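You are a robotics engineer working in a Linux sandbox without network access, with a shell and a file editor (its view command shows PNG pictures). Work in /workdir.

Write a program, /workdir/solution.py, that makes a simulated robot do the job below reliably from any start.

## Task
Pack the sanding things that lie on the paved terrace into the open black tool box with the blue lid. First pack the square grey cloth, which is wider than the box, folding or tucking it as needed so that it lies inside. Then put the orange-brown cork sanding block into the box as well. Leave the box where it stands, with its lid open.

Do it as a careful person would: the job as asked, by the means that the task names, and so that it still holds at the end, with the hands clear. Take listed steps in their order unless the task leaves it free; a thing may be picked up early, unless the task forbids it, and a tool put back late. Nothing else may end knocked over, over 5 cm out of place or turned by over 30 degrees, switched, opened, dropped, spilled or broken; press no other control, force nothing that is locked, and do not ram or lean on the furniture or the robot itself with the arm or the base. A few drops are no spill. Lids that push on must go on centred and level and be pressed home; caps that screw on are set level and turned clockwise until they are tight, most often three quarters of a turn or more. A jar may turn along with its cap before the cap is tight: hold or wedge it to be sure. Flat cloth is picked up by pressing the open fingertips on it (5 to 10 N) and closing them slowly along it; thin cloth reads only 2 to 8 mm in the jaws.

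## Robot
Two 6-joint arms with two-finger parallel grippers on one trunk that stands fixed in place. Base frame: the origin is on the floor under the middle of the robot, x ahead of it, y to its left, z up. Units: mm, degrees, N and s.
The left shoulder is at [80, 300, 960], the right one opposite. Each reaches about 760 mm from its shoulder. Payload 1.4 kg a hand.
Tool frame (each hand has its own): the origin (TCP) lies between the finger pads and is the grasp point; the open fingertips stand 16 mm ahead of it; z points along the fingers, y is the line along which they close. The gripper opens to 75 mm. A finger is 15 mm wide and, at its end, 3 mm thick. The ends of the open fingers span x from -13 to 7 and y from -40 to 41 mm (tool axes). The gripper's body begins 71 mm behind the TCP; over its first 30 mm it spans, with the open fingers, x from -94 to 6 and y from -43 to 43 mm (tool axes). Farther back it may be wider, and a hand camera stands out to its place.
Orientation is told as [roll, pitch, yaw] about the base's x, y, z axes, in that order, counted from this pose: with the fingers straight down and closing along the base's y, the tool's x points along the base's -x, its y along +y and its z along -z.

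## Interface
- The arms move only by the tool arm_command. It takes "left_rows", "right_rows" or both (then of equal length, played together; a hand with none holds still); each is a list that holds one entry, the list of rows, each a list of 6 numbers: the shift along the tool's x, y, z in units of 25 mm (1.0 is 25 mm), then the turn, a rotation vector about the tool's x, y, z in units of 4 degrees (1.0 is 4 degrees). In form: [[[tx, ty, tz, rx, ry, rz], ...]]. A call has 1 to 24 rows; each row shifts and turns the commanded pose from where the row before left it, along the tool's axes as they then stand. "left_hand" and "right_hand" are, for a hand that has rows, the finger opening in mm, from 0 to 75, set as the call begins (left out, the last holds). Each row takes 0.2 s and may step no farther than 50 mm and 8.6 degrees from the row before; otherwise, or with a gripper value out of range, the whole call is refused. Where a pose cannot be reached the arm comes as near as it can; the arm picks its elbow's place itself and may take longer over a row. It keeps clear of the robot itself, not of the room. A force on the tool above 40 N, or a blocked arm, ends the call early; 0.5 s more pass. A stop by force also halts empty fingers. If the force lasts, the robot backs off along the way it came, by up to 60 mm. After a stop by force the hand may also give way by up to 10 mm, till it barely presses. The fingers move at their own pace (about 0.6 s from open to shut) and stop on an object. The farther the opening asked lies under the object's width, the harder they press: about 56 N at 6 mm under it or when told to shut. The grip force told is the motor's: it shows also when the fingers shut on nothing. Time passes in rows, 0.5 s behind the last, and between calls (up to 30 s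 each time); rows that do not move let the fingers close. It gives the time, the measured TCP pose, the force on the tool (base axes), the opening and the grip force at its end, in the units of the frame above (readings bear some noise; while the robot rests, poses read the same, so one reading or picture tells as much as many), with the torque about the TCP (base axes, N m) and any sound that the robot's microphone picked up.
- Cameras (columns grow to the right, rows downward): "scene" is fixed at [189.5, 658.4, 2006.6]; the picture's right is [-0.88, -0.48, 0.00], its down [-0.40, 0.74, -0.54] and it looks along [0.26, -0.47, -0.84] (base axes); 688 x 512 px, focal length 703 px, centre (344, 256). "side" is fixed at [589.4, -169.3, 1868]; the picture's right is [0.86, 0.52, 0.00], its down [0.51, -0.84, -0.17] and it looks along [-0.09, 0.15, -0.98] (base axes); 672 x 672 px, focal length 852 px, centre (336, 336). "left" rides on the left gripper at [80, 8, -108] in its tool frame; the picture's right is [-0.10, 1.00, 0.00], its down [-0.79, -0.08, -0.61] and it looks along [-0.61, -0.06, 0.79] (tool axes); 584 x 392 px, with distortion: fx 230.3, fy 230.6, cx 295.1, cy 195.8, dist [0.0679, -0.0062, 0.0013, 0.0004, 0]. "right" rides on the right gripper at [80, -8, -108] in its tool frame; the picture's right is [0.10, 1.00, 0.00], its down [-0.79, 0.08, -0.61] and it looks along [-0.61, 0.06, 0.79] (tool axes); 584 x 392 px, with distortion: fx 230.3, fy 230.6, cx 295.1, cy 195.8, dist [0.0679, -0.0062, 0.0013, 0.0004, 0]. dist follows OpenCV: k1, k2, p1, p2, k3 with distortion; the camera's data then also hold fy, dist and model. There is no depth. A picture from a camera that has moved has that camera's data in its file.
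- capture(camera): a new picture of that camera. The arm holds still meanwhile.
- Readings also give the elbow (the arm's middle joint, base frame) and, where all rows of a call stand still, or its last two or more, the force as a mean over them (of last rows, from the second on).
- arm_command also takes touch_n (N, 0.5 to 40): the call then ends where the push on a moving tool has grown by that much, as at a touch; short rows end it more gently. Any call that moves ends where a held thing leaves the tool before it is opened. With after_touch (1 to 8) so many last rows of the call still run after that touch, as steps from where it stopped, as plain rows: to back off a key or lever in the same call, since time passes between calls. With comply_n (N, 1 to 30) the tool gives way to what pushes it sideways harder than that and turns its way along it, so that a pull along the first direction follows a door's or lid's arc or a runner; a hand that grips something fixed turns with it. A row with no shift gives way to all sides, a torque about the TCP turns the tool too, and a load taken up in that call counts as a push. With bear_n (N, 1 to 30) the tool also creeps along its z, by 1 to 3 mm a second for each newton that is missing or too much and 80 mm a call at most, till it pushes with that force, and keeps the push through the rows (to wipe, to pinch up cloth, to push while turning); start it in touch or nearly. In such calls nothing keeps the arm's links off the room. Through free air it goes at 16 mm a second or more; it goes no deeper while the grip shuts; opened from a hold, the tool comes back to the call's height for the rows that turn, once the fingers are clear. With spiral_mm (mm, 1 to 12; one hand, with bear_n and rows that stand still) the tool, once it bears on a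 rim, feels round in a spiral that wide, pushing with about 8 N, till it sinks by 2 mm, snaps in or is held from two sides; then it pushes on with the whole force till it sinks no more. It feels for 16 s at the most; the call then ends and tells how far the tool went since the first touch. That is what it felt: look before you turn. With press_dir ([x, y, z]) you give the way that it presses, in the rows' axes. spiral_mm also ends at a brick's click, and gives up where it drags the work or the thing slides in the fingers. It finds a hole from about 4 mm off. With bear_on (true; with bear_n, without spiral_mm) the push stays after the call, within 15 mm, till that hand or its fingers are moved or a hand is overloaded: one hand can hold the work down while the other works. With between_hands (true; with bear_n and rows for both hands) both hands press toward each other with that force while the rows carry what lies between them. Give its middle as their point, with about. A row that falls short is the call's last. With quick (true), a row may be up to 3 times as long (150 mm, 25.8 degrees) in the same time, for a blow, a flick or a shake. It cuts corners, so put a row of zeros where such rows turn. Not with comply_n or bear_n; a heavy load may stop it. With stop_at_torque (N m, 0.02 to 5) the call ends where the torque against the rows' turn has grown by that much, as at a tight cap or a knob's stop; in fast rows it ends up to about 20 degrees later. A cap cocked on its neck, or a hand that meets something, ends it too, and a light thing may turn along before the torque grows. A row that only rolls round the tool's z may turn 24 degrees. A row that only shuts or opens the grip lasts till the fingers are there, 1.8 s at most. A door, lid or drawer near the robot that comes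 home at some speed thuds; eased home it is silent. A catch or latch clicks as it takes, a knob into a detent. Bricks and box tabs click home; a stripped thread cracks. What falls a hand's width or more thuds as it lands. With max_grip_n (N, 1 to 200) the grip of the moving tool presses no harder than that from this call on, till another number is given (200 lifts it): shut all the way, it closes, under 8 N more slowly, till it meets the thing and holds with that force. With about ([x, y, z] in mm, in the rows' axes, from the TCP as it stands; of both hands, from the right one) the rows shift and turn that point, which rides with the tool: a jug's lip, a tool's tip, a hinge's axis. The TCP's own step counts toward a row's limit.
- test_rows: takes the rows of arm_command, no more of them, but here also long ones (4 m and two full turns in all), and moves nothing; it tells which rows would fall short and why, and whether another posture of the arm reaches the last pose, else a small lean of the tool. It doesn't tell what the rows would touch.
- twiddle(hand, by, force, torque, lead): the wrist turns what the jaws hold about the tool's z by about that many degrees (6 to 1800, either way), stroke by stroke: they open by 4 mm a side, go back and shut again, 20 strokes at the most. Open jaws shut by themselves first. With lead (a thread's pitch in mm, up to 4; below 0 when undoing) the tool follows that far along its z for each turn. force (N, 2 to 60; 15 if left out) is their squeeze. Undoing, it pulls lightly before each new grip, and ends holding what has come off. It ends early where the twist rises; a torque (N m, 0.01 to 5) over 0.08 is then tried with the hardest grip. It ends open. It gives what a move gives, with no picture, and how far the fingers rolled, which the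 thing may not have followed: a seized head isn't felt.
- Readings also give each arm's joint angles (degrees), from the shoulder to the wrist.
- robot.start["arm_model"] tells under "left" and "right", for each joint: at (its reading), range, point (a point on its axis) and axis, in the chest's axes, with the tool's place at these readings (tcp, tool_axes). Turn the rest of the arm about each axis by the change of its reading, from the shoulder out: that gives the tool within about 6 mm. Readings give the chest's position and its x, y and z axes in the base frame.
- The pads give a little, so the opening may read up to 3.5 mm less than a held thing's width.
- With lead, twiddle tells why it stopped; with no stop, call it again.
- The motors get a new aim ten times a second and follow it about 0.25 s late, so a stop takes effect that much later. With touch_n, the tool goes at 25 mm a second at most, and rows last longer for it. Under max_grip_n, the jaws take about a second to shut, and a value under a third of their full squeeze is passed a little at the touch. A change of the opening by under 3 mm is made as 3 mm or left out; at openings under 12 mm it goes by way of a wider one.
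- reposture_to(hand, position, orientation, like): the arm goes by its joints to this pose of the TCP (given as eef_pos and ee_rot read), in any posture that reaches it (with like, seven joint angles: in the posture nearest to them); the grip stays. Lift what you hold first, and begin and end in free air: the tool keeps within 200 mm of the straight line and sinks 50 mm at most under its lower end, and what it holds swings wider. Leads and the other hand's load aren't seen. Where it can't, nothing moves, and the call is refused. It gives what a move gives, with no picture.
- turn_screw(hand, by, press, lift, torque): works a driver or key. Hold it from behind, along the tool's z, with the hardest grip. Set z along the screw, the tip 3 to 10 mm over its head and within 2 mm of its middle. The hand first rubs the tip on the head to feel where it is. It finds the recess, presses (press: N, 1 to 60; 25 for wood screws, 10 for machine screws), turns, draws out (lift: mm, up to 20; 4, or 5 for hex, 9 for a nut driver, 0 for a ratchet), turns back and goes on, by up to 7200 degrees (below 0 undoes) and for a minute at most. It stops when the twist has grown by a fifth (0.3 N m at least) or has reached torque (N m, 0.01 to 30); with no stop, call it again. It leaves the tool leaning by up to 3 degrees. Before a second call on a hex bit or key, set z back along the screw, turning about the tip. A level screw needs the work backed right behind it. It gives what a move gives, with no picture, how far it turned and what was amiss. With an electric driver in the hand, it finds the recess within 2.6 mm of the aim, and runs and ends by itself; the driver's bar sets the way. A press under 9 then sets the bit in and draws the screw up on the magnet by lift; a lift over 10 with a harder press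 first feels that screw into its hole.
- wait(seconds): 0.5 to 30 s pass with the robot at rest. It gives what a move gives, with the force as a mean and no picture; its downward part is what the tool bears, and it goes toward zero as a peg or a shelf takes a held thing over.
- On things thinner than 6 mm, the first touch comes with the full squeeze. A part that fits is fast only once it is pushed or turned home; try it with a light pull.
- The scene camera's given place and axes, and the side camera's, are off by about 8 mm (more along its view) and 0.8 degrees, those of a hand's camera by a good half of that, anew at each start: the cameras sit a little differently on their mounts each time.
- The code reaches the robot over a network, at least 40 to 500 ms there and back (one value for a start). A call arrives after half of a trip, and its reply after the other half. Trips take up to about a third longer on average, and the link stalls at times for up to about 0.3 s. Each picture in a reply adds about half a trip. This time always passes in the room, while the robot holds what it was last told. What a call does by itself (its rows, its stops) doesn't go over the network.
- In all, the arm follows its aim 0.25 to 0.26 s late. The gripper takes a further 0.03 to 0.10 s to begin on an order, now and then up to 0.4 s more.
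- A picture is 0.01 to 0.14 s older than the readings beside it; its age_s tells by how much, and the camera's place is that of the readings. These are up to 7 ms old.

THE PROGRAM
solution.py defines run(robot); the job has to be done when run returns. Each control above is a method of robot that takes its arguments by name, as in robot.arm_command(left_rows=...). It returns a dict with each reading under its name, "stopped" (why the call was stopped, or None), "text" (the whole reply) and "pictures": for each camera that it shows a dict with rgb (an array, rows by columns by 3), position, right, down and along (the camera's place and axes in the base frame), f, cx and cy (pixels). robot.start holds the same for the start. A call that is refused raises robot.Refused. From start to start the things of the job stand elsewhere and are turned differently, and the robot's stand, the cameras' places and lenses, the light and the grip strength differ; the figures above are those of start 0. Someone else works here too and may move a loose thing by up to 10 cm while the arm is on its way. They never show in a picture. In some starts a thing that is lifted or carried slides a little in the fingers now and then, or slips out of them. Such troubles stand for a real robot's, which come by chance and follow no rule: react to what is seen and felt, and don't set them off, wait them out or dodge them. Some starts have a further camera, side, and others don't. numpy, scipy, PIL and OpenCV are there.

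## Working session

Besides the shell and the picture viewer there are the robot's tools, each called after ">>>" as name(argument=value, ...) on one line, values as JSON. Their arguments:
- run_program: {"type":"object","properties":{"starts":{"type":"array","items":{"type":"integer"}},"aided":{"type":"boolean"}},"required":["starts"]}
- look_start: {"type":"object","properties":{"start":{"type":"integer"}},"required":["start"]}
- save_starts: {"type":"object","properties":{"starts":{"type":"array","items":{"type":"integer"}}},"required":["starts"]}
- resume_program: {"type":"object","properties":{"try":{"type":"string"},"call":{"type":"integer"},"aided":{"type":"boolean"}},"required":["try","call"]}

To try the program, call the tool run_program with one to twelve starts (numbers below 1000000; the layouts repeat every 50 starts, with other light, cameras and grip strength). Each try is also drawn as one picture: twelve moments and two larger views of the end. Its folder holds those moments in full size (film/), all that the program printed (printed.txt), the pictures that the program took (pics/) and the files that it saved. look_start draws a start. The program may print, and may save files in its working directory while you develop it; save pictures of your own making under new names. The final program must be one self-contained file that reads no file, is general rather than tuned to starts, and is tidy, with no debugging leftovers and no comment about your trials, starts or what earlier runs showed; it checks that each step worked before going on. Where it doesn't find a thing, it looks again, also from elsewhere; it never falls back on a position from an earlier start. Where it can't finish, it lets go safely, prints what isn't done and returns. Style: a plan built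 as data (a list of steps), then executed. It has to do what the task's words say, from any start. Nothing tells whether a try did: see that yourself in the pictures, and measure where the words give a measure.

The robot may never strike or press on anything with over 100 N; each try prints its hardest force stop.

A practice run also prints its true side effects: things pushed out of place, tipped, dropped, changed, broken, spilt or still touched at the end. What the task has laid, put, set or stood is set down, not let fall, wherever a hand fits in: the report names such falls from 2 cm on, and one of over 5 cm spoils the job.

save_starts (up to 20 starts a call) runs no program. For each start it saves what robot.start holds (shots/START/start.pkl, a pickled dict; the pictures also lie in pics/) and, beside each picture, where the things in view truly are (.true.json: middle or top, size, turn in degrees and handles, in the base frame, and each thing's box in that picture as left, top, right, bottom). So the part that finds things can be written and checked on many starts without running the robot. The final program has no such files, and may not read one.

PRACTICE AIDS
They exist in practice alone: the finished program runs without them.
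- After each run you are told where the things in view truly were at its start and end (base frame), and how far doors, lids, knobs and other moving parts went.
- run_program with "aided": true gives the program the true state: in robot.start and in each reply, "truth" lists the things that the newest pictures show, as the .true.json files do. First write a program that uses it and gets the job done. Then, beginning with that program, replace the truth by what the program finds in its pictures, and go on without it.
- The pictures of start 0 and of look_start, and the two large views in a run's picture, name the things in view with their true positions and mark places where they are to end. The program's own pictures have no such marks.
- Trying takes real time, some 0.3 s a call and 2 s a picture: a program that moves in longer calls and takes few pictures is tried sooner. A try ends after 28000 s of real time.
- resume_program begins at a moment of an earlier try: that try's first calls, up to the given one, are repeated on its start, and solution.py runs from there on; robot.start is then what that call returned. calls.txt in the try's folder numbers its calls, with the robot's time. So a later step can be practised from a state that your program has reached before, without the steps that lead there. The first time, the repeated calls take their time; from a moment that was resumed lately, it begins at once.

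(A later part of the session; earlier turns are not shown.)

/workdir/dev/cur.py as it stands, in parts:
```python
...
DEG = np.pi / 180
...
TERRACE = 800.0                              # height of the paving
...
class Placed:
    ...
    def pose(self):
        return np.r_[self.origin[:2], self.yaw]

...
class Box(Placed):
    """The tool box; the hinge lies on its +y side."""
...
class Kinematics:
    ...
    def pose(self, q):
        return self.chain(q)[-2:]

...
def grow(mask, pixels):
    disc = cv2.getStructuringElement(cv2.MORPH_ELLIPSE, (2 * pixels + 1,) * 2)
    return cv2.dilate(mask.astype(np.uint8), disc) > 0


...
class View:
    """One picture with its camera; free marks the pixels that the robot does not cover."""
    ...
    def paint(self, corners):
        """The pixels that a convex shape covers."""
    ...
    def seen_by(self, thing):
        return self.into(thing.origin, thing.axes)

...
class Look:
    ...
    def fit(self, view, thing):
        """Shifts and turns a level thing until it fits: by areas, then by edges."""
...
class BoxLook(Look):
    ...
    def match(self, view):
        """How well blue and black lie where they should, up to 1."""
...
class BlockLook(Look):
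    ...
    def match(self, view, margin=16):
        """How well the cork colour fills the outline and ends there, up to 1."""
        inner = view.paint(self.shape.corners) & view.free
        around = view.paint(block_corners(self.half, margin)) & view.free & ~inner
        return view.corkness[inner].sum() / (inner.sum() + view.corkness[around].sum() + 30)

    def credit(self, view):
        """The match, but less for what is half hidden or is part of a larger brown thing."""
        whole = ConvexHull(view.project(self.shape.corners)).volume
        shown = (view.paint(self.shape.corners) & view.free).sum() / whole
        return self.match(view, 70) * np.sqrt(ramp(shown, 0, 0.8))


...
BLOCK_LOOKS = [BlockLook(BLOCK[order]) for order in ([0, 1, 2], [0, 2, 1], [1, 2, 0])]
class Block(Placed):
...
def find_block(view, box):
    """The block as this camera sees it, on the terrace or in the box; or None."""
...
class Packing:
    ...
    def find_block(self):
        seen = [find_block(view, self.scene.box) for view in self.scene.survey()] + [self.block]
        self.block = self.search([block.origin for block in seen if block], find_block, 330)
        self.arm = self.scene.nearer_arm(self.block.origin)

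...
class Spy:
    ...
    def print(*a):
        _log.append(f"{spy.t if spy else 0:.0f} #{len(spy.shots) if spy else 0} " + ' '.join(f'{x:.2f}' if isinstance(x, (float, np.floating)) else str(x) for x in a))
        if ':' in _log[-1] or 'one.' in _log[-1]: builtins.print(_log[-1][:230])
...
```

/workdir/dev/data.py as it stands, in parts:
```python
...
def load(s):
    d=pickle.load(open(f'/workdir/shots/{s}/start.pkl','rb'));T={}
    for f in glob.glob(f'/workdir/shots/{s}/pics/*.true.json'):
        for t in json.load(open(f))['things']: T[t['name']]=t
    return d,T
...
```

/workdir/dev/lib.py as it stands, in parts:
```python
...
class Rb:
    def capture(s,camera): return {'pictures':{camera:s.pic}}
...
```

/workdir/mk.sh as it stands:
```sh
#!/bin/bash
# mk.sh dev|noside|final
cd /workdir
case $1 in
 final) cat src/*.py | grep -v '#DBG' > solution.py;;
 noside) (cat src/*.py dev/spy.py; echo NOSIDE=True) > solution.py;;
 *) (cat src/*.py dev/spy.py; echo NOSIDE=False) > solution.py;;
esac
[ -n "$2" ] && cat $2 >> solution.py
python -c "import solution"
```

```bash
cd /workdir && ./mk.sh && cat dev/spy.py && cat src/g_arm.py
```

```text
import pickle, builtins, traceback, zlib
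np.set_printoptions(precision=1, suppress=True, linewidth=200)
_run, _log = run, []
class Spy:
    step = ''
    def __init__(s, r):
        s.r, s.Refused, s.start, s.shots, s.t, s.truth = r, r.Refused, dict(r.start), [], 0, {}
        if NOSIDE: s.start['pictures'] = {k: v for k, v in s.start['pictures'].items() if k != 'side'}
        s.note(s.start)
    def note(s, out):
        for t in out.get('truth') or []:
            if t['name'] in ('rag', 'tool box', 'sanding block'):
                v = np.r_[t['centre'], t.get('yaw') or 0]; old = s.truth.get(t['name'])
                if old is None or abs(v - old).max() > 1.5:
                    s.truth[t['name']] = v; print('      TRUE', t['name'], v, t.get('top_z', ''))
    def __getattr__(s, name):
        def call(**k):
            out = getattr(s.r, name)(**k); s.t = out.get('time', s.t); s.note(out)
            if name == 'capture' and 'job' in s.__dict__:
                sc = s.job.scene; p = dict(out['pictures'][k['camera']]); p.pop('rgb')
                s.shots.append((k['camera'], s.step, p, copy.deepcopy(sc.belief.__dict__), [{a: b for a, b in A.reading.items() if a != 'pictures'} for A in sc.arms], dict(s.truth)))
            return out
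        return call
_play, _moves = Arm.play, []
def play(self, poses, *a, **k):
    qs = np.array([self.motors.solve(*p)[0] for p in [self.aim] + poses]); q0 = self.posture()
    _play(self, poses, *a, **k)
    if 'bear_n' not in k: _moves.append((self.name, self.robot.step, qs, q0, self.posture()))
Arm.play = play
def run(robot):
    global print
    spy = None
    def print(*a):
        _log.append(f"{spy.t if spy else 0:.0f} #{len(spy.shots) if spy else 0} " + ' '.join(f'{x:.2f}' if isinstance(x, (float, np.floating)) else str(x) for x in a))
        if ':' in _log[-1] or 'one.' in _log[-1]: builtins.print(_log[-1][:230])
    spy = Spy(robot)
    try: _run(spy)
    except Exception: builtins.print(traceback.format_exc()[-900:])
    print('end'); pickle.dump(_moves, open('moves.pkl', 'wb'))
    open('log.txt', 'w').write('\n'.join(_log) + '\n')
    pickle.dump(({k: v for k, v in spy.start.items()}, spy.shots), open('shots.pkl', 'wb'))
# ---------------------------------------------------------------- moving an arm

MOST_ROWS = 24
JOINT_TRAVEL = np.array([450, 450, 350, 220, 160, 80])      # mm a radian, roughly
FRICTION_LAG = np.array([0.22, 0.58, 0.45, 0.35, 0.4, 0.33]) * DEG
ARM_ERROR = np.r_[np.array([0, -0.95, 0.9, 0.4, 0, 0, 1, -0.3, 0.7]) * DEG, -2, 0, 0]
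ARM_SPREAD = np.r_[np.array([0.6, 0.5, 0.5, 2.5, 2, 2.2, 0.3, 0.3, 0.3]) * DEG, 2.5, 2.5, 2.5]
MOUNT_SPREAD = np.repeat([4.0, 0.45 * DEG], 3)
ARM_PLAY = np.repeat([1.0, 0.25 * DEG], 3)
STEADY = np.repeat([0.5, 0.05 * DEG], 3)


class Trouble(Exception):
    """A step did not work out; it may be tried again."""


class Arm:
    """Commands one arm. aim is its commanded pose; trim is how far that leads the posture."""

    def __init__(self, robot, name, belief):
        self.robot, self.name, self.belief, self.reading = robot, name, belief, robot.start
        self.motors = Kinematics(robot.start["arm_model"][name],
                                 np.array(robot.start["chest position"]))
        self.side = np.sign(self.motors.base[1])
        self.rest = np.array([75 * self.side, -8, 100, 58, 0, 0]) * DEG
        self.aim, self.trim = self.read_pose(), np.zeros(6)
        self.opening, self.box_views = OPEN, 0
        belief.assume(name + " joints", ARM_ERROR, ARM_SPREAD)
        belief.assume(name, 0, MOUNT_SPREAD)
        self.develop(robot.start["pictures"][name])

    @property
    def kin(self):
        return self.motors.corrected(self.belief[self.name + " joints"])

    def read_pose(self):
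        turned = Rotation.from_euler("xyz", self.reading[self.name + "_ee_rot"], degrees=True)
        return np.array(self.reading[self.name + "_eef_pos"]), turned.as_matrix() @ FINGERS_DOWN

    def posture(self):
        return self.motors.solve(*self.read_pose())[0]

    def pose(self):
        return self.kin.pose(self.posture())

    def width(self):
        return self.reading[self.name + "_gripper_width"]

    def holds(self):
        return self.width() > self.opening + 1.5

    def balls(self, opening=OPEN):
        return hand_balls(opening, 8 * self.side)

    def order(self, rows):
        return {self.name + "_rows": [rows], self.name + "_hand": float(self.opening)}

    def play(self, poses):
        """Sends the poses as rows."""
        rows = []
        for (start, before), (tcp, axes) in zip([self.aim, *poses], poses):
            rows.append(np.r_[(tcp - start) @ before / 25,
                              to_rotvec(before.T @ axes) / (4 * DEG)].tolist())
        self.reading = self.robot.arm_command(**self.order(rows))
        self.aim, (tcp, axes), stopped = poses[-1], self.read_pose(), self.reading["stopped"]
        miss = max(norm(tcp - self.aim[0]), 300 * norm(to_rotvec(axes.T @ self.aim[1])))
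        if stopped or miss > 16 or "out of reach" in self.reading["text"]:
            print('miss', miss, str([l for l in self.reading["text"].split("\n") if not l.startswith(("left_", "right_", "chest", "time")) and 'allow' not in l]), self.posture() / DEG)  #DBG
            self.take_aim()
        if stopped or miss > 45:
            raise Trouble(stopped or f"the {self.name} arm did not get there")

    def take_aim(self):
        """Makes the aim known again after the robot has changed it by itself."""
        self.aim, self.trim = self.read_pose(), np.zeros(6)
        with suppress(self.robot.Refused):
            self.reading = self.robot.reposture_to(
                hand=self.name, position=list(self.reading[self.name + "_eef_pos"]),
                orientation=list(self.reading[self.name + "_ee_rot"]),
                like=list(self.reading[self.name + "_joint angles"]))

    def pause(self):
        self.play([self.aim] * 4)

    def set_fingers(self, opening):
        self.opening = min(opening, OPEN)
        self.pause()

    def bear_down(self, force, stages):
        """Presses straight down through these stages, each a count of rows, opening and shift."""
        axes = self.pose()[1]
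        for count, self.opening, shift in stages:
            row = np.r_[shift @ axes / 25 / count, 0, 0, 0].tolist()
            self.reading = self.robot.arm_command(**self.order([row] * count), bear_n=force,
                                                  press_dir=(-UP @ axes).tolist())
            print('   bear', self.pose()[0], self.width(), self.reading[self.name + '_ft_force'], self.reading['stopped'] and 'stop')  #DBG
        self.take_aim()

    def follow(self, postures, pace=1.0):
        """Moves through these postures on straight lines of the joints, leading their friction."""
        knots = np.vstack([self.posture(), postures])
        fine = np.vstack([knots[:1], *between(knots[:-1], knots[1:], 200)])
        tcp, axes = self.motors.pose(fine)
        twist = norm(to_rotvec(np.swapaxes(axes[:-1], 1, 2) @ axes[1:]))
        rows = np.r_[0, np.cumsum(np.maximum(norm(np.diff(tcp, axis=0)) / 36, twist / (6 * DEG)))]
        count = int(rows[-1] / pace) + 1
        marks = np.r_[0, np.arange(count) + 0.5, count] / count * rows[-1]
        path = fine[np.minimum(np.searchsorted(rows, marks), len(fine) - 1)]
        lead = FRICTION_LAG * np.tanh(np.diff(path, axis=0) / (0.08 * DEG)) + self.trim
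        poses = list(zip(*self.motors.pose(path[1:] + lead)))
        self.play(poses[:MOST_ROWS])
        if len(poses) > MOST_ROWS:
            self.follow(knots[rows[::200] > marks[MOST_ROWS]], pace)

    def settle(self, q, within=2.0):
        """Trims the command until the soft joints come to this posture; returns the miss."""
        for _ in range(2):
            if norm(self.kin.pose(q)[0] - self.pose()[0]) > within:
                print('      settle', self.kin.pose(q)[0] - self.pose()[0], (q - self.posture()) / DEG)  #DBG
                self.trim = np.clip(self.trim + 0.6 * (q - self.posture()), -0.7 * DEG, 0.7 * DEG)
                self.follow(q)
        return norm(self.kin.pose(q)[0] - self.pose()[0])

    def develop(self, picture):
        """Keeps the picture, in the tool frame; the fingertips show how the camera sits."""
        self.sight = View(picture).into(*self.read_pose())
        if self.width() > OPEN - 1:
            self.belief.absorb(self.view_in_tool, FINGER_LOOK, STEADY)
        hand = [self.view_in_tool().paint(piece) for piece in hand_pieces(self.width())]
        self.sight.free = ~grow(np.any(hand, 0), 3)

    def view_in_tool(self):
        return self.sight.moved(self.belief[self.name])

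    def view(self):
        """The last picture, as long as the arm has not moved."""
        return self.view_in_tool().out_of(*self.pose())

    def look(self):
        self.develop(self.robot.capture(camera=self.name)["pictures"][self.name])
        if "box" in self.belief.slots:
            self.box_views += self.belief.absorb(
                lambda: self.view().seen_by(Box(*self.belief["box"])), BOX_LOOK, ARM_PLAY)
            print('   look', self.box_views, self.belief.last / [1, 1, 1, DEG, DEG, DEG], self.belief["box"] / [1, 1, DEG])  #DBG
        return self.view()
```

>>> run_program(starts=[274], aided=true)

```text
start 274: the program ran to its end; ended at 350 s after 126 calls; force stops 0; side effects: none; picture: runs/035_start274/film.png
truly, at the start (base frame, mm): rag middle [559.0, 389.0, 803.0], its own corners [[697.0, 524.0, 803.0], [433.0, 528.0, 804.0], [426.0, 261.0, 803.0], [690.0, 258.0, 804.0]], 100% lying open; tool box middle [542.0, 29.0, 861.0], turned 100.0 degrees; sanding block middle [595.0, -263.0, 815.0], turned -60.0 degrees; tool box lid middle [370.0, -1.0, 1017.0], turned to 105.0 degrees (shut 0.0, open 105.0); started screw middle [720.0, -353.0, 845.0], turned -90.0 degrees; brown screw box left flap middle [748.0, 414.0, 910.0], turned to 6.0 degrees (shut 0.0, open 110.0); short batten middle [763.0, -353.0, 827.0], turned 0.0 degrees; pointed picket middle [719.0, -516.0, 809.0], turned -90.0 degrees; brown screw box lock tab middle [803.0, 363.0, 912.0], turned to 22.0 degrees (shut -89.0, open 110.0); brown screw box middle [813.0, 392.0, 854.0], turned -18.0 degrees
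truly, at the end (base frame, mm): rag middle [522.0, 125.0, 834.0], its own corners [[596.0, 61.0, 808.0], [616.0, 132.0, 810.0], [473.0, 127.0, 807.0], [454.0, 84.0, 817.0]], 24% lying open; tool box middle [542.0, 29.0, 861.0], turned 100.0 degrees; sanding block middle [535.0, -72.0, 859.0], turned -169.0 degrees
truly, parts that move: tool box lid turns from 0 (shut) to 105 (open) degrees: 105 at the start, 105 to 105 on the way, 105 at the end; brown screw box left flap turns from 0 (shut) to 110 (open) degrees: 6 at the start, 6 to 6 on the way, 6 at the end; brown screw box lock tab turns from -89 (shut) to 110 (open) degrees: 22 at the start, 22 to 22 on the way, 22 at the end; brown screw box lid turns from 0 (shut) to 170 (open) degrees: 177.2 at the start, 177.2 to 177.2 on the way, 177.2 at the end; brown screw box right flap turns from 0 (shut) to 110 (open) degrees: 14 at the start, 14 to 14 on the way, 14 at the end; tape hook slides from 0 (shut) to 56 (open) mm: 56 at the start, 56 to 56 on the way, 56 at the end; outer tape length slides from 0 (shut) to 56 (open) mm: 56 at the start, 56 to 56 on the way, 56 at the end; middle tape length slides from 0 (shut) to 56 (open) mm: 56 at the start, 56 to 56 on the way, 56 at the end
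348 #32 Done: the cloth and the sanding block lie in the tool box.
```

```bash
cd /workdir && cp dev/final_v2.py solution.py; awk '$1>=120' runs/035_start274/log.txt | cut -c1-170 | head -120
```

```text
127 #11    look 5 [ 2.  -1.9  2.1 -0.5 -0.1  0.2] [543.3  27.2 100.2]
136 #13 rim 0.00
136 #13 in box [100.   0.  35.] 0.53
144 #16    look 1 [-3.4  0.6 -1.2 -4.2 -0.4  0. ] [541.8  27.5 100. ]
154 #17    look 2 [-1.8  2.9  1.1 -0.1  0.6 -0.3] [542.4  28.8 100.1]
169 #18    look 3 [-2.7  1.7  0.7  0.3  0.4 -0.1] [542.6  29.5 100.1]
177 #19    look 3 [-0.1 -0.3  0.1 -0.   0.   0. ] [542.6  29.5 100.1]
177 #19 block [ 597.1 -266.9  119.8] [ 0.7  2.2  1.6 -0.2  0.1 -0. ]
177 #19 choice [180.  -41.2  12.7 -14.1 -11.5] [-109.8   15.9  172.4    3.    53.9]
177 #19 slide [  1.7   0.2  19.9  -0.   -0.  222.1] 3007.13
197 #19       settle [4.  0.9 3.8] [ 0.1  0.1 -0.8 -0.2 -0.1 -0.1]
199 #19       settle [-6.6 -0.1 -8. ] [-0.  -0.5  2.5 -0.6  0.2 -0.1]
204 #19    bear [ 591.7 -265.9  847.3] 0.00 [3.8, -1.1, 4.6] None
206 #19    bear [ 591.8 -267.   847.2] 0.00 [7.0, 0.3, 5.2] None
212 #19       TRUE sanding block [ 558. -313.  815.  -60.] 
212 #19    bear [ 549.  -322.9  846.6] 0.00 [6.2, 3.0, 5.4] None
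220 #20    look 3 [ 0.2 -0.2  0.2 -0.   0.  -0. ] [542.6  29.5 100.1]
220 #20 block [ 560.8 -317.9  119.8] [ 0.6  1.5  1.1 -0.1  0.1 -0. ]
220 #20 choice [180.  -41.2  11.2  -5.5  -9.1] [-113.1   15.7  172.6    3.3   60. ]
220 #20 slide [  1.2   0.1  11.9  -0.    0.  182.1] 880.97
244 #20    bear [ 556.1 -317.3  847.6] 0.00 [6.2, 0.0, 4.6] None
247 #20    bear [ 555.8 -316.9  847.9] 0.00 [6.1, 0.1, 2.9] None
252 #20       TRUE sanding block [ 496. -316.  815.  -61.] 
252 #20    bear [ 487.3 -321.2  847.7] 0.00 [5.8, 1.0, 5.1] None
261 #21    look 4 [ 0.8  0.3  0.6  0.2 -0.1  0.3] [542.8  29.2 100.1]
261 #21 block [ 497.9 -320.7  119.1] [ 0.6  1.   0.9 -0.1  0.  -0.1]
261 #21 choice [180.  -28.8   7.1   4.9  -0.6] [-74.8  20.4 180.    7.1  83.7]
261 #21 plan [180.  -28.8   7.1   4.9  -0.6] [73.4 73.9]
280 #22    look 4 [-0.2  0.1  0.1  0.  -0.   0. ] [542.8  29.3 100.1]
280 #22 block [ 495.8 -317.8  119.5] [ 0.1  0.3  1.2 -0.   0.   0. ]
284 #22   tcp [-31.    1.9  55.6] 1.94
284 #23    look 4 [-0.3 -0.3  0.1  0.  -0.   0. ] [542.8  29.2 100.1]
284 #23 block [ 497.  -317.1  119.5] [ 0.   0.1  1.6 -0.  -0.  -0.3]
287 #23   tcp [-30.5   0.9  56.6] 1.05
287 #24    look 4 [-0.3 -0.   0.   0.  -0.   0. ] [542.7  29.2 100.1]
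287 #24 block [ 497.4 -316.7  119.8] [-0.   0.1  1.1 -0.  -0.  -0.1]
290 #24       settle [-0.3  1.9 -2.2] [ 0.2 -0.   0.5 -0.5 -0.  -0.2]
291 #24   tcp [-28.4  -0.4  24.4] 0.74
293 #24   grip 61.30
297 #24       TRUE sanding block [ 502. -317.  989.  -48.] 
297 #27    look 4 [-0.   0.1  1.1 -0.  -0.  -0.1] [542.7  29.2 100.1]
297 #27   hold 0.96 0.97 [-0.9  0.  -0.6] [ 0.  -1.4  0. ]
297 #27   berth [-75.6  15.7 180.    8.8  84.8] [ 6.2 16.6 34.6 44.4]
307 #27       TRUE sanding block [ 551. -244. 1040.   19.] 
311 #27       TRUE sanding block [ 545.  -94. 1004.  113.] 
311 #28    look 5 [-0.3 -1.3 -2.1 -0.2  0.6 -0.2] [542.5  29.1 100.1]
311 #28   hold 0.95 0.95 [-0.5  0.   1. ] [ 0.  -1.4  0. ]
311 #28   berth [-74.7  18.3 180.    8.5  86.2] [ 6.1 17.  34.7 41.5]
316 #28       TRUE sanding block [ 542.  -95. 1009.  120.] 
320 #28       TRUE sanding block [534. -90. 913.  64.] 
320 #28       settle [-0.8  2.6  1.4] [ 0.3 -0.7  1.2 -1.6  0.1 -1.1]
321 #28       TRUE sanding block [531. -88. 909.  58.] 
321 #28       settle [1.5 0.2 4.6] [-0.   0.  -1.   0.8  0.1  1.1]
322 #28       TRUE sanding block [533. -87. 918.  65.] 
326 #28       TRUE sanding block [540. -71. 864. 151.] 
326 #28   down [-0.1 -1.3  1.3] [-0.1, -1.9, 1.9]
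328 #28       TRUE sanding block [540. -69. 864. 155.] 
328 #28    bear [536.7 -69.9 894.8] 61.00 [1.9, -0.6, 3.4] None
329 #28       TRUE sanding block [538. -69. 865. 156.] 
329 #29    look 5 [-0.3 -1.3 -2.1 -0.2  0.6 -0.2] [542.5  29.1 100.1]
329 #29   gap 3.21 0.00 4.57 
331 #29       TRUE sanding block [ 537.  -71.  859. -172.] 
336 #29       TRUE sanding block [ 535.  -72.  859. -169.] 
342 #30    look 6 [-0.1  0.  -0.5  0.1  0.  -0.1] [542.4  29.1 100.1]
348 #32 rim 0.02
348 #32 in box [116.  20.  35.] 0.65
348 #32 Done: the cloth and the sanding block lie in the tool box.
348 #32 end
```

```bash
cd /workdir && cat > dev/t_274.py <<'E'
import sys, json, glob; sys.path[:0] = ['/workdir/dev']
from cur import *
from PIL import Image
box = Box(542, 29, 100 * DEG)
for f in sorted(glob.glob('/workdir/runs/034_start274/pics/*.png')):
    n = f.split('/')[-1][:-4]
    if int(n[:3]) < 66 or 'left' in n or 'scene' in n: continue
    p = json.load(open(f[:-3] + 'json')); p['rgb'] = np.array(Image.open(f).convert('RGB'))
    v = View(p)
    if 'right' in n: v.free[175:, 150:470] = False; v.free[230:] = False
    b = find_block(v, box)
    print(n, v.eye, b and b.pose() / [1, 1, DEG], [(round(float(s), 2), int(k.half[2])) for s, k in sorted(find_block.dbg, key=lambda e: -e[0])[:3]])
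E
python dev/t_274.py; cat runs/034_start274/pics/101_right.json
```

```text
066_side [ 557.1   88.2 1903.5] [ 593.5 -261.8  118.7] [(0.81, 15), (0.81, 15), (0.45, 31)]
068_side [ 557.1   88.2 1903.5] [ 593.5 -261.7  118.6] [(0.81, 15), (0.81, 15), (0.45, 31)]
071_right [ 370.8 -290.5 1088.5] [ 582.1 -265.9  120. ] [(0.78, 15), (0.77, 15), (0.64, 31)]
075_right [ 483.5 -355.7 1185.1] None [(0.24, 15), (0.2, 15), (0.17, 31)]
080_right [ 372.8 -242.1 1320.6] None []
083_right [ 414.2 -293.5 1028. ] [ 586.5 -266.8  119.7] [(0.79, 15), (0.79, 15), (0.63, 31)]
101_right [ 381.2 -325.5 1031.5] [ 653.  -260.8  130.2] [(0.62, 15), (0.61, 15), (0.42, 31)]
118_right [ 439.4 -318.  1023.9] [ 653.5 -274.4  137.8] [(0.74, 15), (0.74, 15), (0.71, 15)]
134_right [ 431.8 -320.3 1023.8] [ 652.1 -275.6  142.3] [(0.75, 15), (0.75, 15), (0.74, 15)]
138_right [ 574.7 -238.8  922.8] None [(0.23, 15), (0.23, 15), (0.14, 55)]
141_side [ 557.1   88.2 1903.5] [ 667.1 -268.2  137.2] [(0.78, 15), (0.73, 15), (0.43, 31)]
144_right [ 420.5 -295.7 1058.9] [ 652.3 -274.4  137.9] [(0.74, 15), (0.74, 15), (0.55, 31)]
146_right [ 465.1 -295.2 1013. ] [ 655.8 -274.3  141.1] [(0.74, 15), (0.74, 15), (0.73, 15)]
162_right [ 432.3 -321.5 1023.2] [ 648.7 -280.9  148. ] [(0.76, 15), (0.76, 15), (0.56, 31)]
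178_right [ 427.2 -320.7 1024.3] [ 640.1 -288.3  159.1] [(0.78, 15), (0.77, 15), (0.62, 31)]
193_right [ 418.7 -322.2 1023.7] [ 603.3 -301.8  171.5] [(0.8, 15), (0.8, 15), (0.56, 31)]
197_right [ 525.9 -288.3  946. ] None [(0.41, 15), (0.41, 15), (0.36, 15)]
200_side [ 557.1   88.2 1903.5] [ 611.7 -296.7  170.4] [(0.78, 15), (0.78, 15), (0.5, 31)]
203_right [ 376.7 -324.5 1078.8] [ 598.4 -302.9  168. ] [(0.77, 15), (0.77, 15), (0.5, 31)]
205_right [ 429.8 -318.9 1023.7] [ 604.3 -298.7  171.5] [(0.81, 15), (0.8, 15), (0.79, 15)]
208_right [ 526.6 -291.4  948.6] None [(0.37, 15), (0.37, 15), (0.35, 15)]
212_side [ 557.1   88.2 1903.5] [ 611.6 -296.7  170.5] [(0.79, 15), (0.78, 15), (0.5, 31)]
215_right [ 376.1 -325.8 1080.8] [ 598.5 -303.   168.2] [(0.77, 15), (0.77, 15), (0.51, 31)]
217_right [ 428.3 -321.8 1022.6] [ 604.4 -297.2  170.7] [(0.81, 15), (0.81, 15), (0.47, 31)]
220_right [ 525.7 -286.6  945.7] [ 640.1 -304.3  169.7] [(0.64, 15), (0.44, 31), (0.44, 31)]
224_side [ 557.1   88.2 1903.5] [ 611.6 -296.7  170.3] [(0.78, 15), (0.78, 15), (0.5, 31)]
227_right [ 368.9 -327.9 1081.3] [ 597.6 -303.5  168.2] [(0.76, 15), (0.76, 15), (0.52, 31)]
229_right [ 424.6 -289.1 1024.8] [ 605.3 -294.9  170.2] [(0.81, 15), (0.81, 15), (0.78, 15)]
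232_right [ 525.3 -289.6  944.6] [ 640.9 -304.7  168.4] [(0.65, 15), (0.44, 31), (0.4, 15)]
{"position": [381.2, -325.5, 1031.5], "right": [0.0533, 0.9937, -0.0984], "down": [0.565, 0.0512, 0.8235], "along": [0.8234, -0.0995, -0.5587], "f": 230.3, "cx": 295.1, "cy": 195.8, "fy": 230.6, "dist": [0.0679, -0.0062, 0.0013, 0.0004, 0], "model": "radial", "age_s": 0.048}
```

View /workdir/runs/034_start274/film.png

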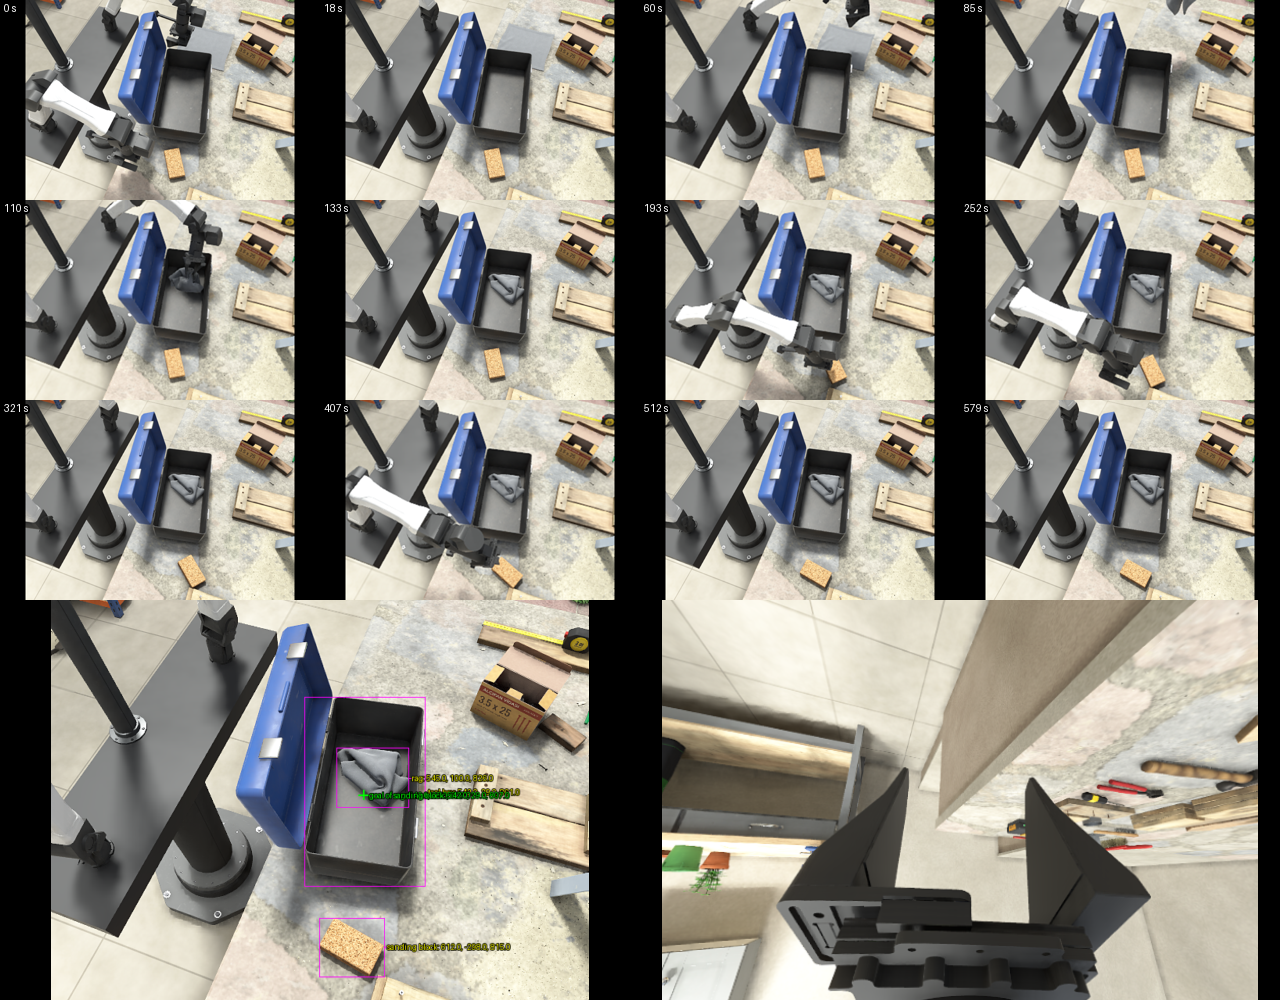

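```bash
cd /workdir && cat > dev/t_274b.py <<'E'
import sys, json, glob; sys.path[:0] = ['/workdir/dev']
from cur import *
from PIL import Image
box = Box(542, 29, 100 * DEG); rows = []
look = BLOCK_LOOKS[0]
for n, pose in (('138', (660, -272, 139)), ('197', (608, -299, 171)), ('208', (608, -299, 171)), ('220', (608, -299, 171)), ('232', (608, -299, 171))):
    f = f'/workdir/runs/034_start274/pics/{n}_right.png'
    p = json.load(open(f[:-3] + 'json')); p['rgb'] = np.array(Image.open(f).convert('RGB'))
    v = View(p); v.free[175:, 150:470] = False; v.free[230:] = False
    b0 = Block(pose[0], pose[1], pose[2] * DEG, TERRACE, look)
    b = look.fit(v, b0)
    tone = np.median(v.orange[v.seen_by(b0).paint(look.shape.corners)])
    print(n, tone, b.pose() / [1, 1, DEG], look.match(v.seen_by(b0)), look.match(v.seen_by(b)), look.credit(v.seen_by(b)))
    im = p['rgb'].copy()
    for k, c in ((b0, [0, 255, 0]), (b, [255, 0, 0])):
        m = v.seen_by(k).paint(look.shape.corners); im[grow(m, 1) & ~m] = c
    rows.append(np.hstack([im[:200], np.uint8(np.dstack([v.corkness * 255] * 3))[:200], np.uint8(np.dstack([np.clip(v.orange * 255, 0, 255)] * 3))[:200]]))
Image.fromarray(np.vstack(rows)).save('/workdir/pics/c274.jpg', quality=88)
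E
python dev/t_274b.py; cat src/f_belief.py
```

```text
138 0.4988271186457527 [ 655.4 -267.   137.1] 0.7608052928032855 0.7688525515003928 0.2421755195449893
197 0.5849363987089663 [ 602.3 -297.9  169.2] 0.8288146570010347 0.8519788659750902 0.40330323970551046
208 0.5085733965339903 [ 602.7 -297.6  169.2] 0.784557243933107 0.8065727684546797 0.36674862956778725
220 0.5073948113572713 [ 602.6 -297.6  169.1] 0.7851093428723802 0.8074111918769654 0.3967222574404558
232 0.4986865970905697 [ 602.8 -297.1  168.8] 0.7613678293278141 0.7882468428562978 0.3967273692543937
# ---------------------------------------------------------------- what is known

class Belief:
    """The places of things and the errors of joints and cameras, in one Kalman filter."""

    def __init__(self):
        self.slots, self.mean, self.cover = {}, np.zeros(0), np.zeros((0, 0))

    def __getitem__(self, name):
        return self.mean[self.slots[name]]

    def assume(self, name, value, spread):
        """Starts these numbers anew, independent of all the others."""
        if name not in self.slots:
            self.slots[name] = len(self.mean) + np.arange(len(spread))
            self.mean, self.cover = (np.pad(a, (0, len(spread))) for a in (self.mean, self.cover))
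        slot = self.slots[name]
        self.mean[slot] = value
        self.cover[slot] = self.cover[:, slot] = 0
        self.cover[slot, slot] = np.square(spread)

    def absorb(self, predict, look, play):
        """Learns from a picture; predict gives its view in the thing's frame, as now believed."""
        view, mean, slopes = predict(), self.mean, []
        for step in 1e-4 * np.eye(len(mean)):
            self.mean = mean + step
            other = predict()
            slopes.append(np.r_[other.eye - view.eye, to_rotvec(other.axes @ view.axes.T)] / 1e-4)
        self.mean, slopes = mean, np.array(slopes)
        before = slopes.T @ self.cover @ slopes + np.diag(play ** 2)
        found = look.register(view, before)
        if found:
            fix, after = found
            gain = self.cover @ slopes @ np.linalg.inv(before)
            self.mean = mean + gain @ fix
            self.cover = self.cover - gain @ (before - after) @ gain.T
            self.last = fix  #DBG
        return bool(found)
```

View /workdir/pics/c274.jpg

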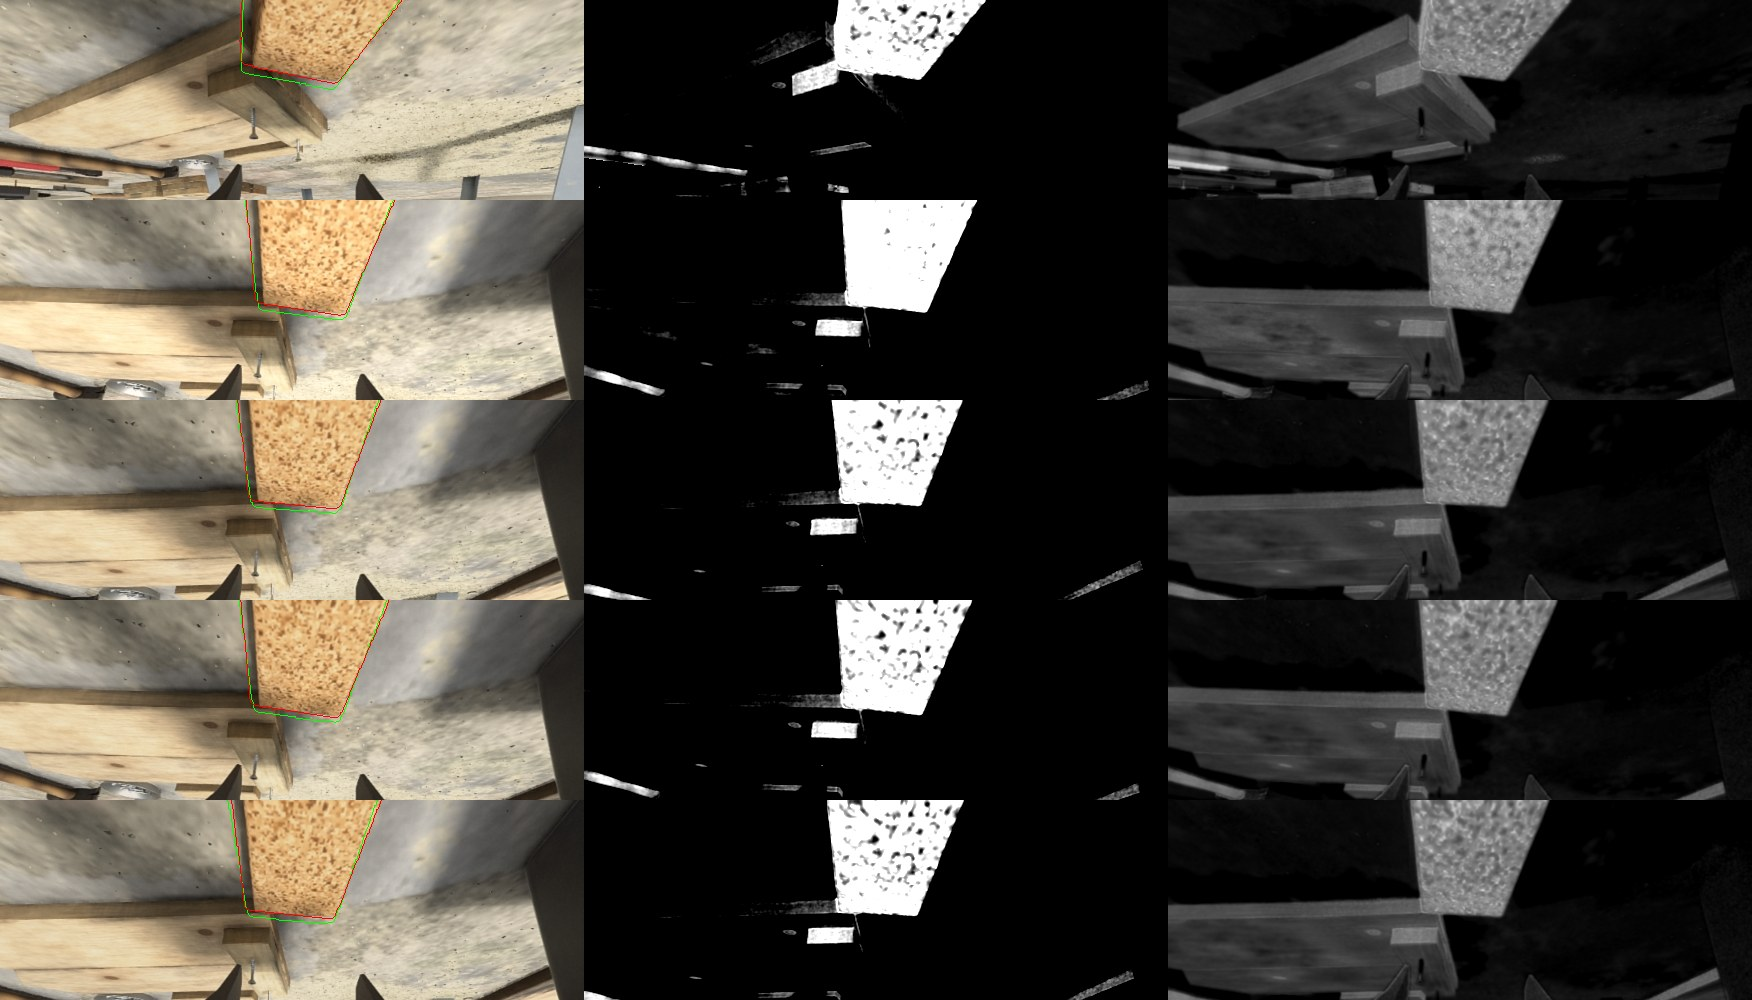

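```bash
cd /workdir && ls dev && cat dev/skipcloth.py && cat src/i_scene.py && cat > solution.py <<'E'
def run(robot):
    s = robot.start
    print(list(s), list(s.get('pictures', {})))
    print(s['time'], s['right_eef_pos'], s['right_ee_rot'], s['right_ft_force'])
    out = robot.capture(camera='side')
    print([(t['name'], t['centre'], t.get('yaw')) for t in out['truth'] if 'sanding' in t['name']])
    out = robot.capture(camera='right')
    print([(t['name'], t['centre'], t.get('yaw')) for t in out['truth'] if 'sanding' in t['name']])
E
```

```text
armview.py
before_latch.py
boxview.py
cache.py
calib.py
collect.py
collect_end.py
cur.py
data.py
e1.py
e2.py
e3.py
e4.py
ed.py
ends.py
feas.py
final_v1.py
final_v2.py
forceslide.py
handview.py
inject.py
k0.py
lib.py
mkinj.py
mont.py
probe_pitch.py
skipcloth.py
skipmid.py
spy.py
t.py
t1.py
t2.py
t3.py
t_274.py
t_274b.py
t_ard.py
t_ard2.py
t_ard3.py
t_blk.py
t_block.py
t_box.py
t_bundle.py
t_cloth.py
t_col.py
t_cork.py
t_drop.py
t_false.py
t_fric.py
t_gather.py
t_joint.py
t_kf.py
t_lag.py
t_latch.py
t_moved.py
t_par.py
t_par2.py
t_plan.py
t_plan2.py
t_plan3.py
t_reg.py
t_rise.py
t_self.py
t_self2.py
t_self3.py
t_self4.py
t_self5.py
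t_shape.py
t_stand.py
t_tip.py
t_tip2.py
t_tip3.py
tmp.py
true_rows.pkl
unused.py

def _fake(self):
    self.heap = self.scene.box.to_base([95 * np.sign(self.scene.box.axes[:, 0] @ [0.3, 1, 0]), 0, 35])
PLAN[2:11] = [Step("fake", _fake, "fake")]
PLAN.pop()
# ---------------------------------------------------------------- looking around

class Scene:
    """The robot's two arms and fixed cameras, and the box between them."""

    def __init__(self, robot):
        self.robot, self.belief = robot, Belief()
        self.arms = [Arm(robot, name, self.belief) for name in ("left", "right")]
        self.cameras = [name for name in ("side", "scene") if name in robot.start["pictures"]]
        for name in self.cameras:
            self.belief.assume(name, 0, 2 * MOUNT_SPREAD)

    @property
    def box(self):
        return Box(*self.belief["box"]) if "box" in self.belief.slots else None

    def adopt(self, box):
        self.belief.assume("box", box.pose(), [50, 50, 0.2])
        for arm in self.arms:
            arm.box_views = min(arm.box_views, 1)

    def planner(self, arm, **load):
        return Planner(arm, self.box, **load)

    def travel(self, arm, goal, pace=1.0, **load):
        arm.trim = np.zeros(6)
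        arm.follow(self.planner(arm, **load).route(arm.posture(), goal), pace)

    def overview(self):
        """Views of the fixed cameras. Finds the box anew if it isn't where it was."""
        sights = {name: View(self.robot.capture(camera=name)["pictures"][name])
                  for name in self.cameras}
        for arm in self.arms:
            centres, radii = arm.kin.body(arm.posture(), arm.balls())
            for sight in sights.values():
                sight.blank_balls(centres, radii + 20)

        def view(name):
            return sights[name].moved(self.belief[name])

        known = self.box
        seen = [BOX_LOOK.find(view(name), known) for name in self.cameras]
        seen = [box for box in seen if box]
        if seen and (not known or min(box.shift_from(known) for box in seen) > 12):
            print('box anew', seen[0].pose())  #DBG
            self.adopt(seen[0])
            for name in self.cameras:
                self.belief.absorb(lambda: view(name).seen_by(self.box), BOX_LOOK, STEADY)
        return [view(name) for name in self.cameras]

    def look_at(self, arm, targets, distance, roll=0.0, likeness=1.0):
        """Takes the hand's camera to where it sees the targets, and returns its view."""
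        self.clear_away(but=arm)
        planner = self.planner(arm)
        like = planner.over(np.r_[(2 * targets.mean(0) + arm.motors.base)[:2] / 3,
                                  TRAVEL_HEIGHT + 60], roll)
        self.travel(arm, planner.viewpoint(targets, distance, like, likeness))
        return arm.look()

    def calibrate(self, arm):
        """Learns the arm's errors by looking at the box from several postures."""
        for roll, distance in ((1.2, 430), (-1.2, 400), (0, 330), (0.6, 480), (-0.6, 350)):
            if arm.box_views < 3:
                self.look_at(arm, self.box.to_base(BOX_MARKS), distance, arm.side * roll)
        if arm.box_views < 2:
            raise Trouble(f"the {arm.name} hand's camera does not make out the box")

    def rise(self, arm, top=TRAVEL_HEIGHT, **load):
        """Takes the hand up into free air."""
        if arm.pose()[0][2] < top - 30:
            arm.follow(self.planner(arm, **load).climb(arm.posture(), top), 0.5)

    def free_hand(self, arm):
        """Lets go, rises and opens the fingers wide."""
        if arm.holds():
            arm.set_fingers(arm.width() + 25)
        self.rise(arm, opening=arm.opening)
        if arm.opening < OPEN:
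            arm.set_fingers(OPEN)

    def stow(self, arm):
        if abs(arm.posture() - arm.rest).max() > 0.1:
            self.free_hand(arm)
            self.travel(arm, arm.rest)

    def clear_away(self, but=None):
        for arm in self.arms:
            if arm is not but:
                self.stow(arm)

    def survey(self):
        """Views of the fixed cameras with both arms out of the way."""
        self.clear_away()
        return self.overview()

    def nearer_arm(self, point):
        return min(self.arms, key=lambda arm: norm(arm.motors.base - point))
```

>>> resume_program(try="034_start274", call=71, aided=true)

```text
start 274: the program ran to its end; ended at 194 s after 2 calls; force stops 0; side effects: none; picture: runs/036_start274/film.png
truly, at the start (base frame, mm): rag middle [559.0, 389.0, 803.0], its own corners [[697.0, 524.0, 803.0], [433.0, 528.0, 804.0], [426.0, 261.0, 803.0], [690.0, 258.0, 804.0]], 100% lying open; tool box middle [542.0, 29.0, 861.0], turned 100.0 degrees; sanding block middle [595.0, -263.0, 815.0], turned -60.0 degrees; tool box lid middle [370.0, -1.0, 1017.0], turned to 105.0 degrees (shut 0.0, open 105.0); started screw middle [720.0, -353.0, 845.0], turned -90.0 degrees; brown screw box left flap middle [748.0, 414.0, 910.0], turned to 6.0 degrees (shut 0.0, open 110.0); short batten middle [763.0, -353.0, 827.0], turned 0.0 degrees; pointed picket middle [719.0, -516.0, 809.0], turned -90.0 degrees; brown screw box lock tab middle [803.0, 363.0, 912.0], turned to 22.0 degrees (shut -89.0, open 110.0); brown screw box middle [813.0, 392.0, 854.0], turned -18.0 degrees
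truly, at the end (base frame, mm): rag middle [545.0, 100.0, 826.0], its own corners [[610.0, 96.0, 806.0], [569.0, 106.0, 807.0], [467.0, 127.0, 809.0], [470.0, 76.0, 807.0]], 26% lying open; tool box middle [542.0, 29.0, 861.0], turned 100.0 degrees; sanding block middle [670.0, -254.0, 815.0], turned -48.0 degrees; started screw middle [720.0, -353.0, 845.0], turned -90.0 degrees; short batten middle [763.0, -353.0, 827.0], turned 0.0 degrees; started screw middle [808.0, -353.0, 845.0], turned -90.0 degrees; pointed picket middle [719.0, -516.0, 809.0], turned -90.0 degrees; pointed picket middle [808.0, -516.0, 809.0], turned -90.0 degrees; short batten middle [909.0, -471.0, 809.0], turned -88.0 degrees; tool box lid middle [370.0, -1.0, 1017.0], turned to 105.0 degrees (shut 0.0, open 105.0)
truly, parts that move: tool box lid turns from 0 (shut) to 105 (open) degrees: 105 at the start, 105 to 105 on the way, 105 at the end; brown screw box left flap turns from 0 (shut) to 110 (open) degrees: 6 at the start, 6 to 6 on the way, 6 at the end; brown screw box lock tab turns from -89 (shut) to 110 (open) degrees: 22 at the start, 22 to 22 on the way, 22 at the end; brown screw box lid turns from 0 (shut) to 170 (open) degrees: 177.2 at the start, 177.2 to 177.2 on the way, 177.2 at the end; brown screw box right flap turns from 0 (shut) to 110 (open) degrees: 14 at the start, 14 to 14 on the way, 14 at the end; tape hook slides from 0 (shut) to 56 (open) mm: 56 at the start, 56 to 56 on the way, 56 at the end; outer tape length slides from 0 (shut) to 56 (open) mm: 56 at the start, 56 to 56 on the way, 56 at the end; middle tape length slides from 0 (shut) to 56 (open) mm: 56 at the start, 56 to 56 on the way, 56 at the end
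['stopped', 'text', 'time', 'left_eef_pos', 'left_ee_rot', 'left_ft_force', 'left_mean force', 'left_ft_torque', 'left_gripper_width', 'left_grasp_force', 'left_joint angles', 'left_elbow', 'right_eef_pos', 'right_ee_rot', 'right_ft_force', 'right_mean force', 'right_ft_torque', 'right_gripper_width', 'right_grasp_force', 'right_joint angles', 'right_elbow', "right joints allow a turn about the tool's z of", 'chest position', 'chest axes', 'truth', 'pictures', 'arm_model'] []
192.6 [591.0, -263.9, 832.7] [-1.1, -17.9, 4.6] [2.1, -0.6, 0.5]
[('sanding block', [670.0, -254.0, 815.0], -48.0)]
[('sanding block', [670.0, -254.0, 815.0], -48.0)]
```

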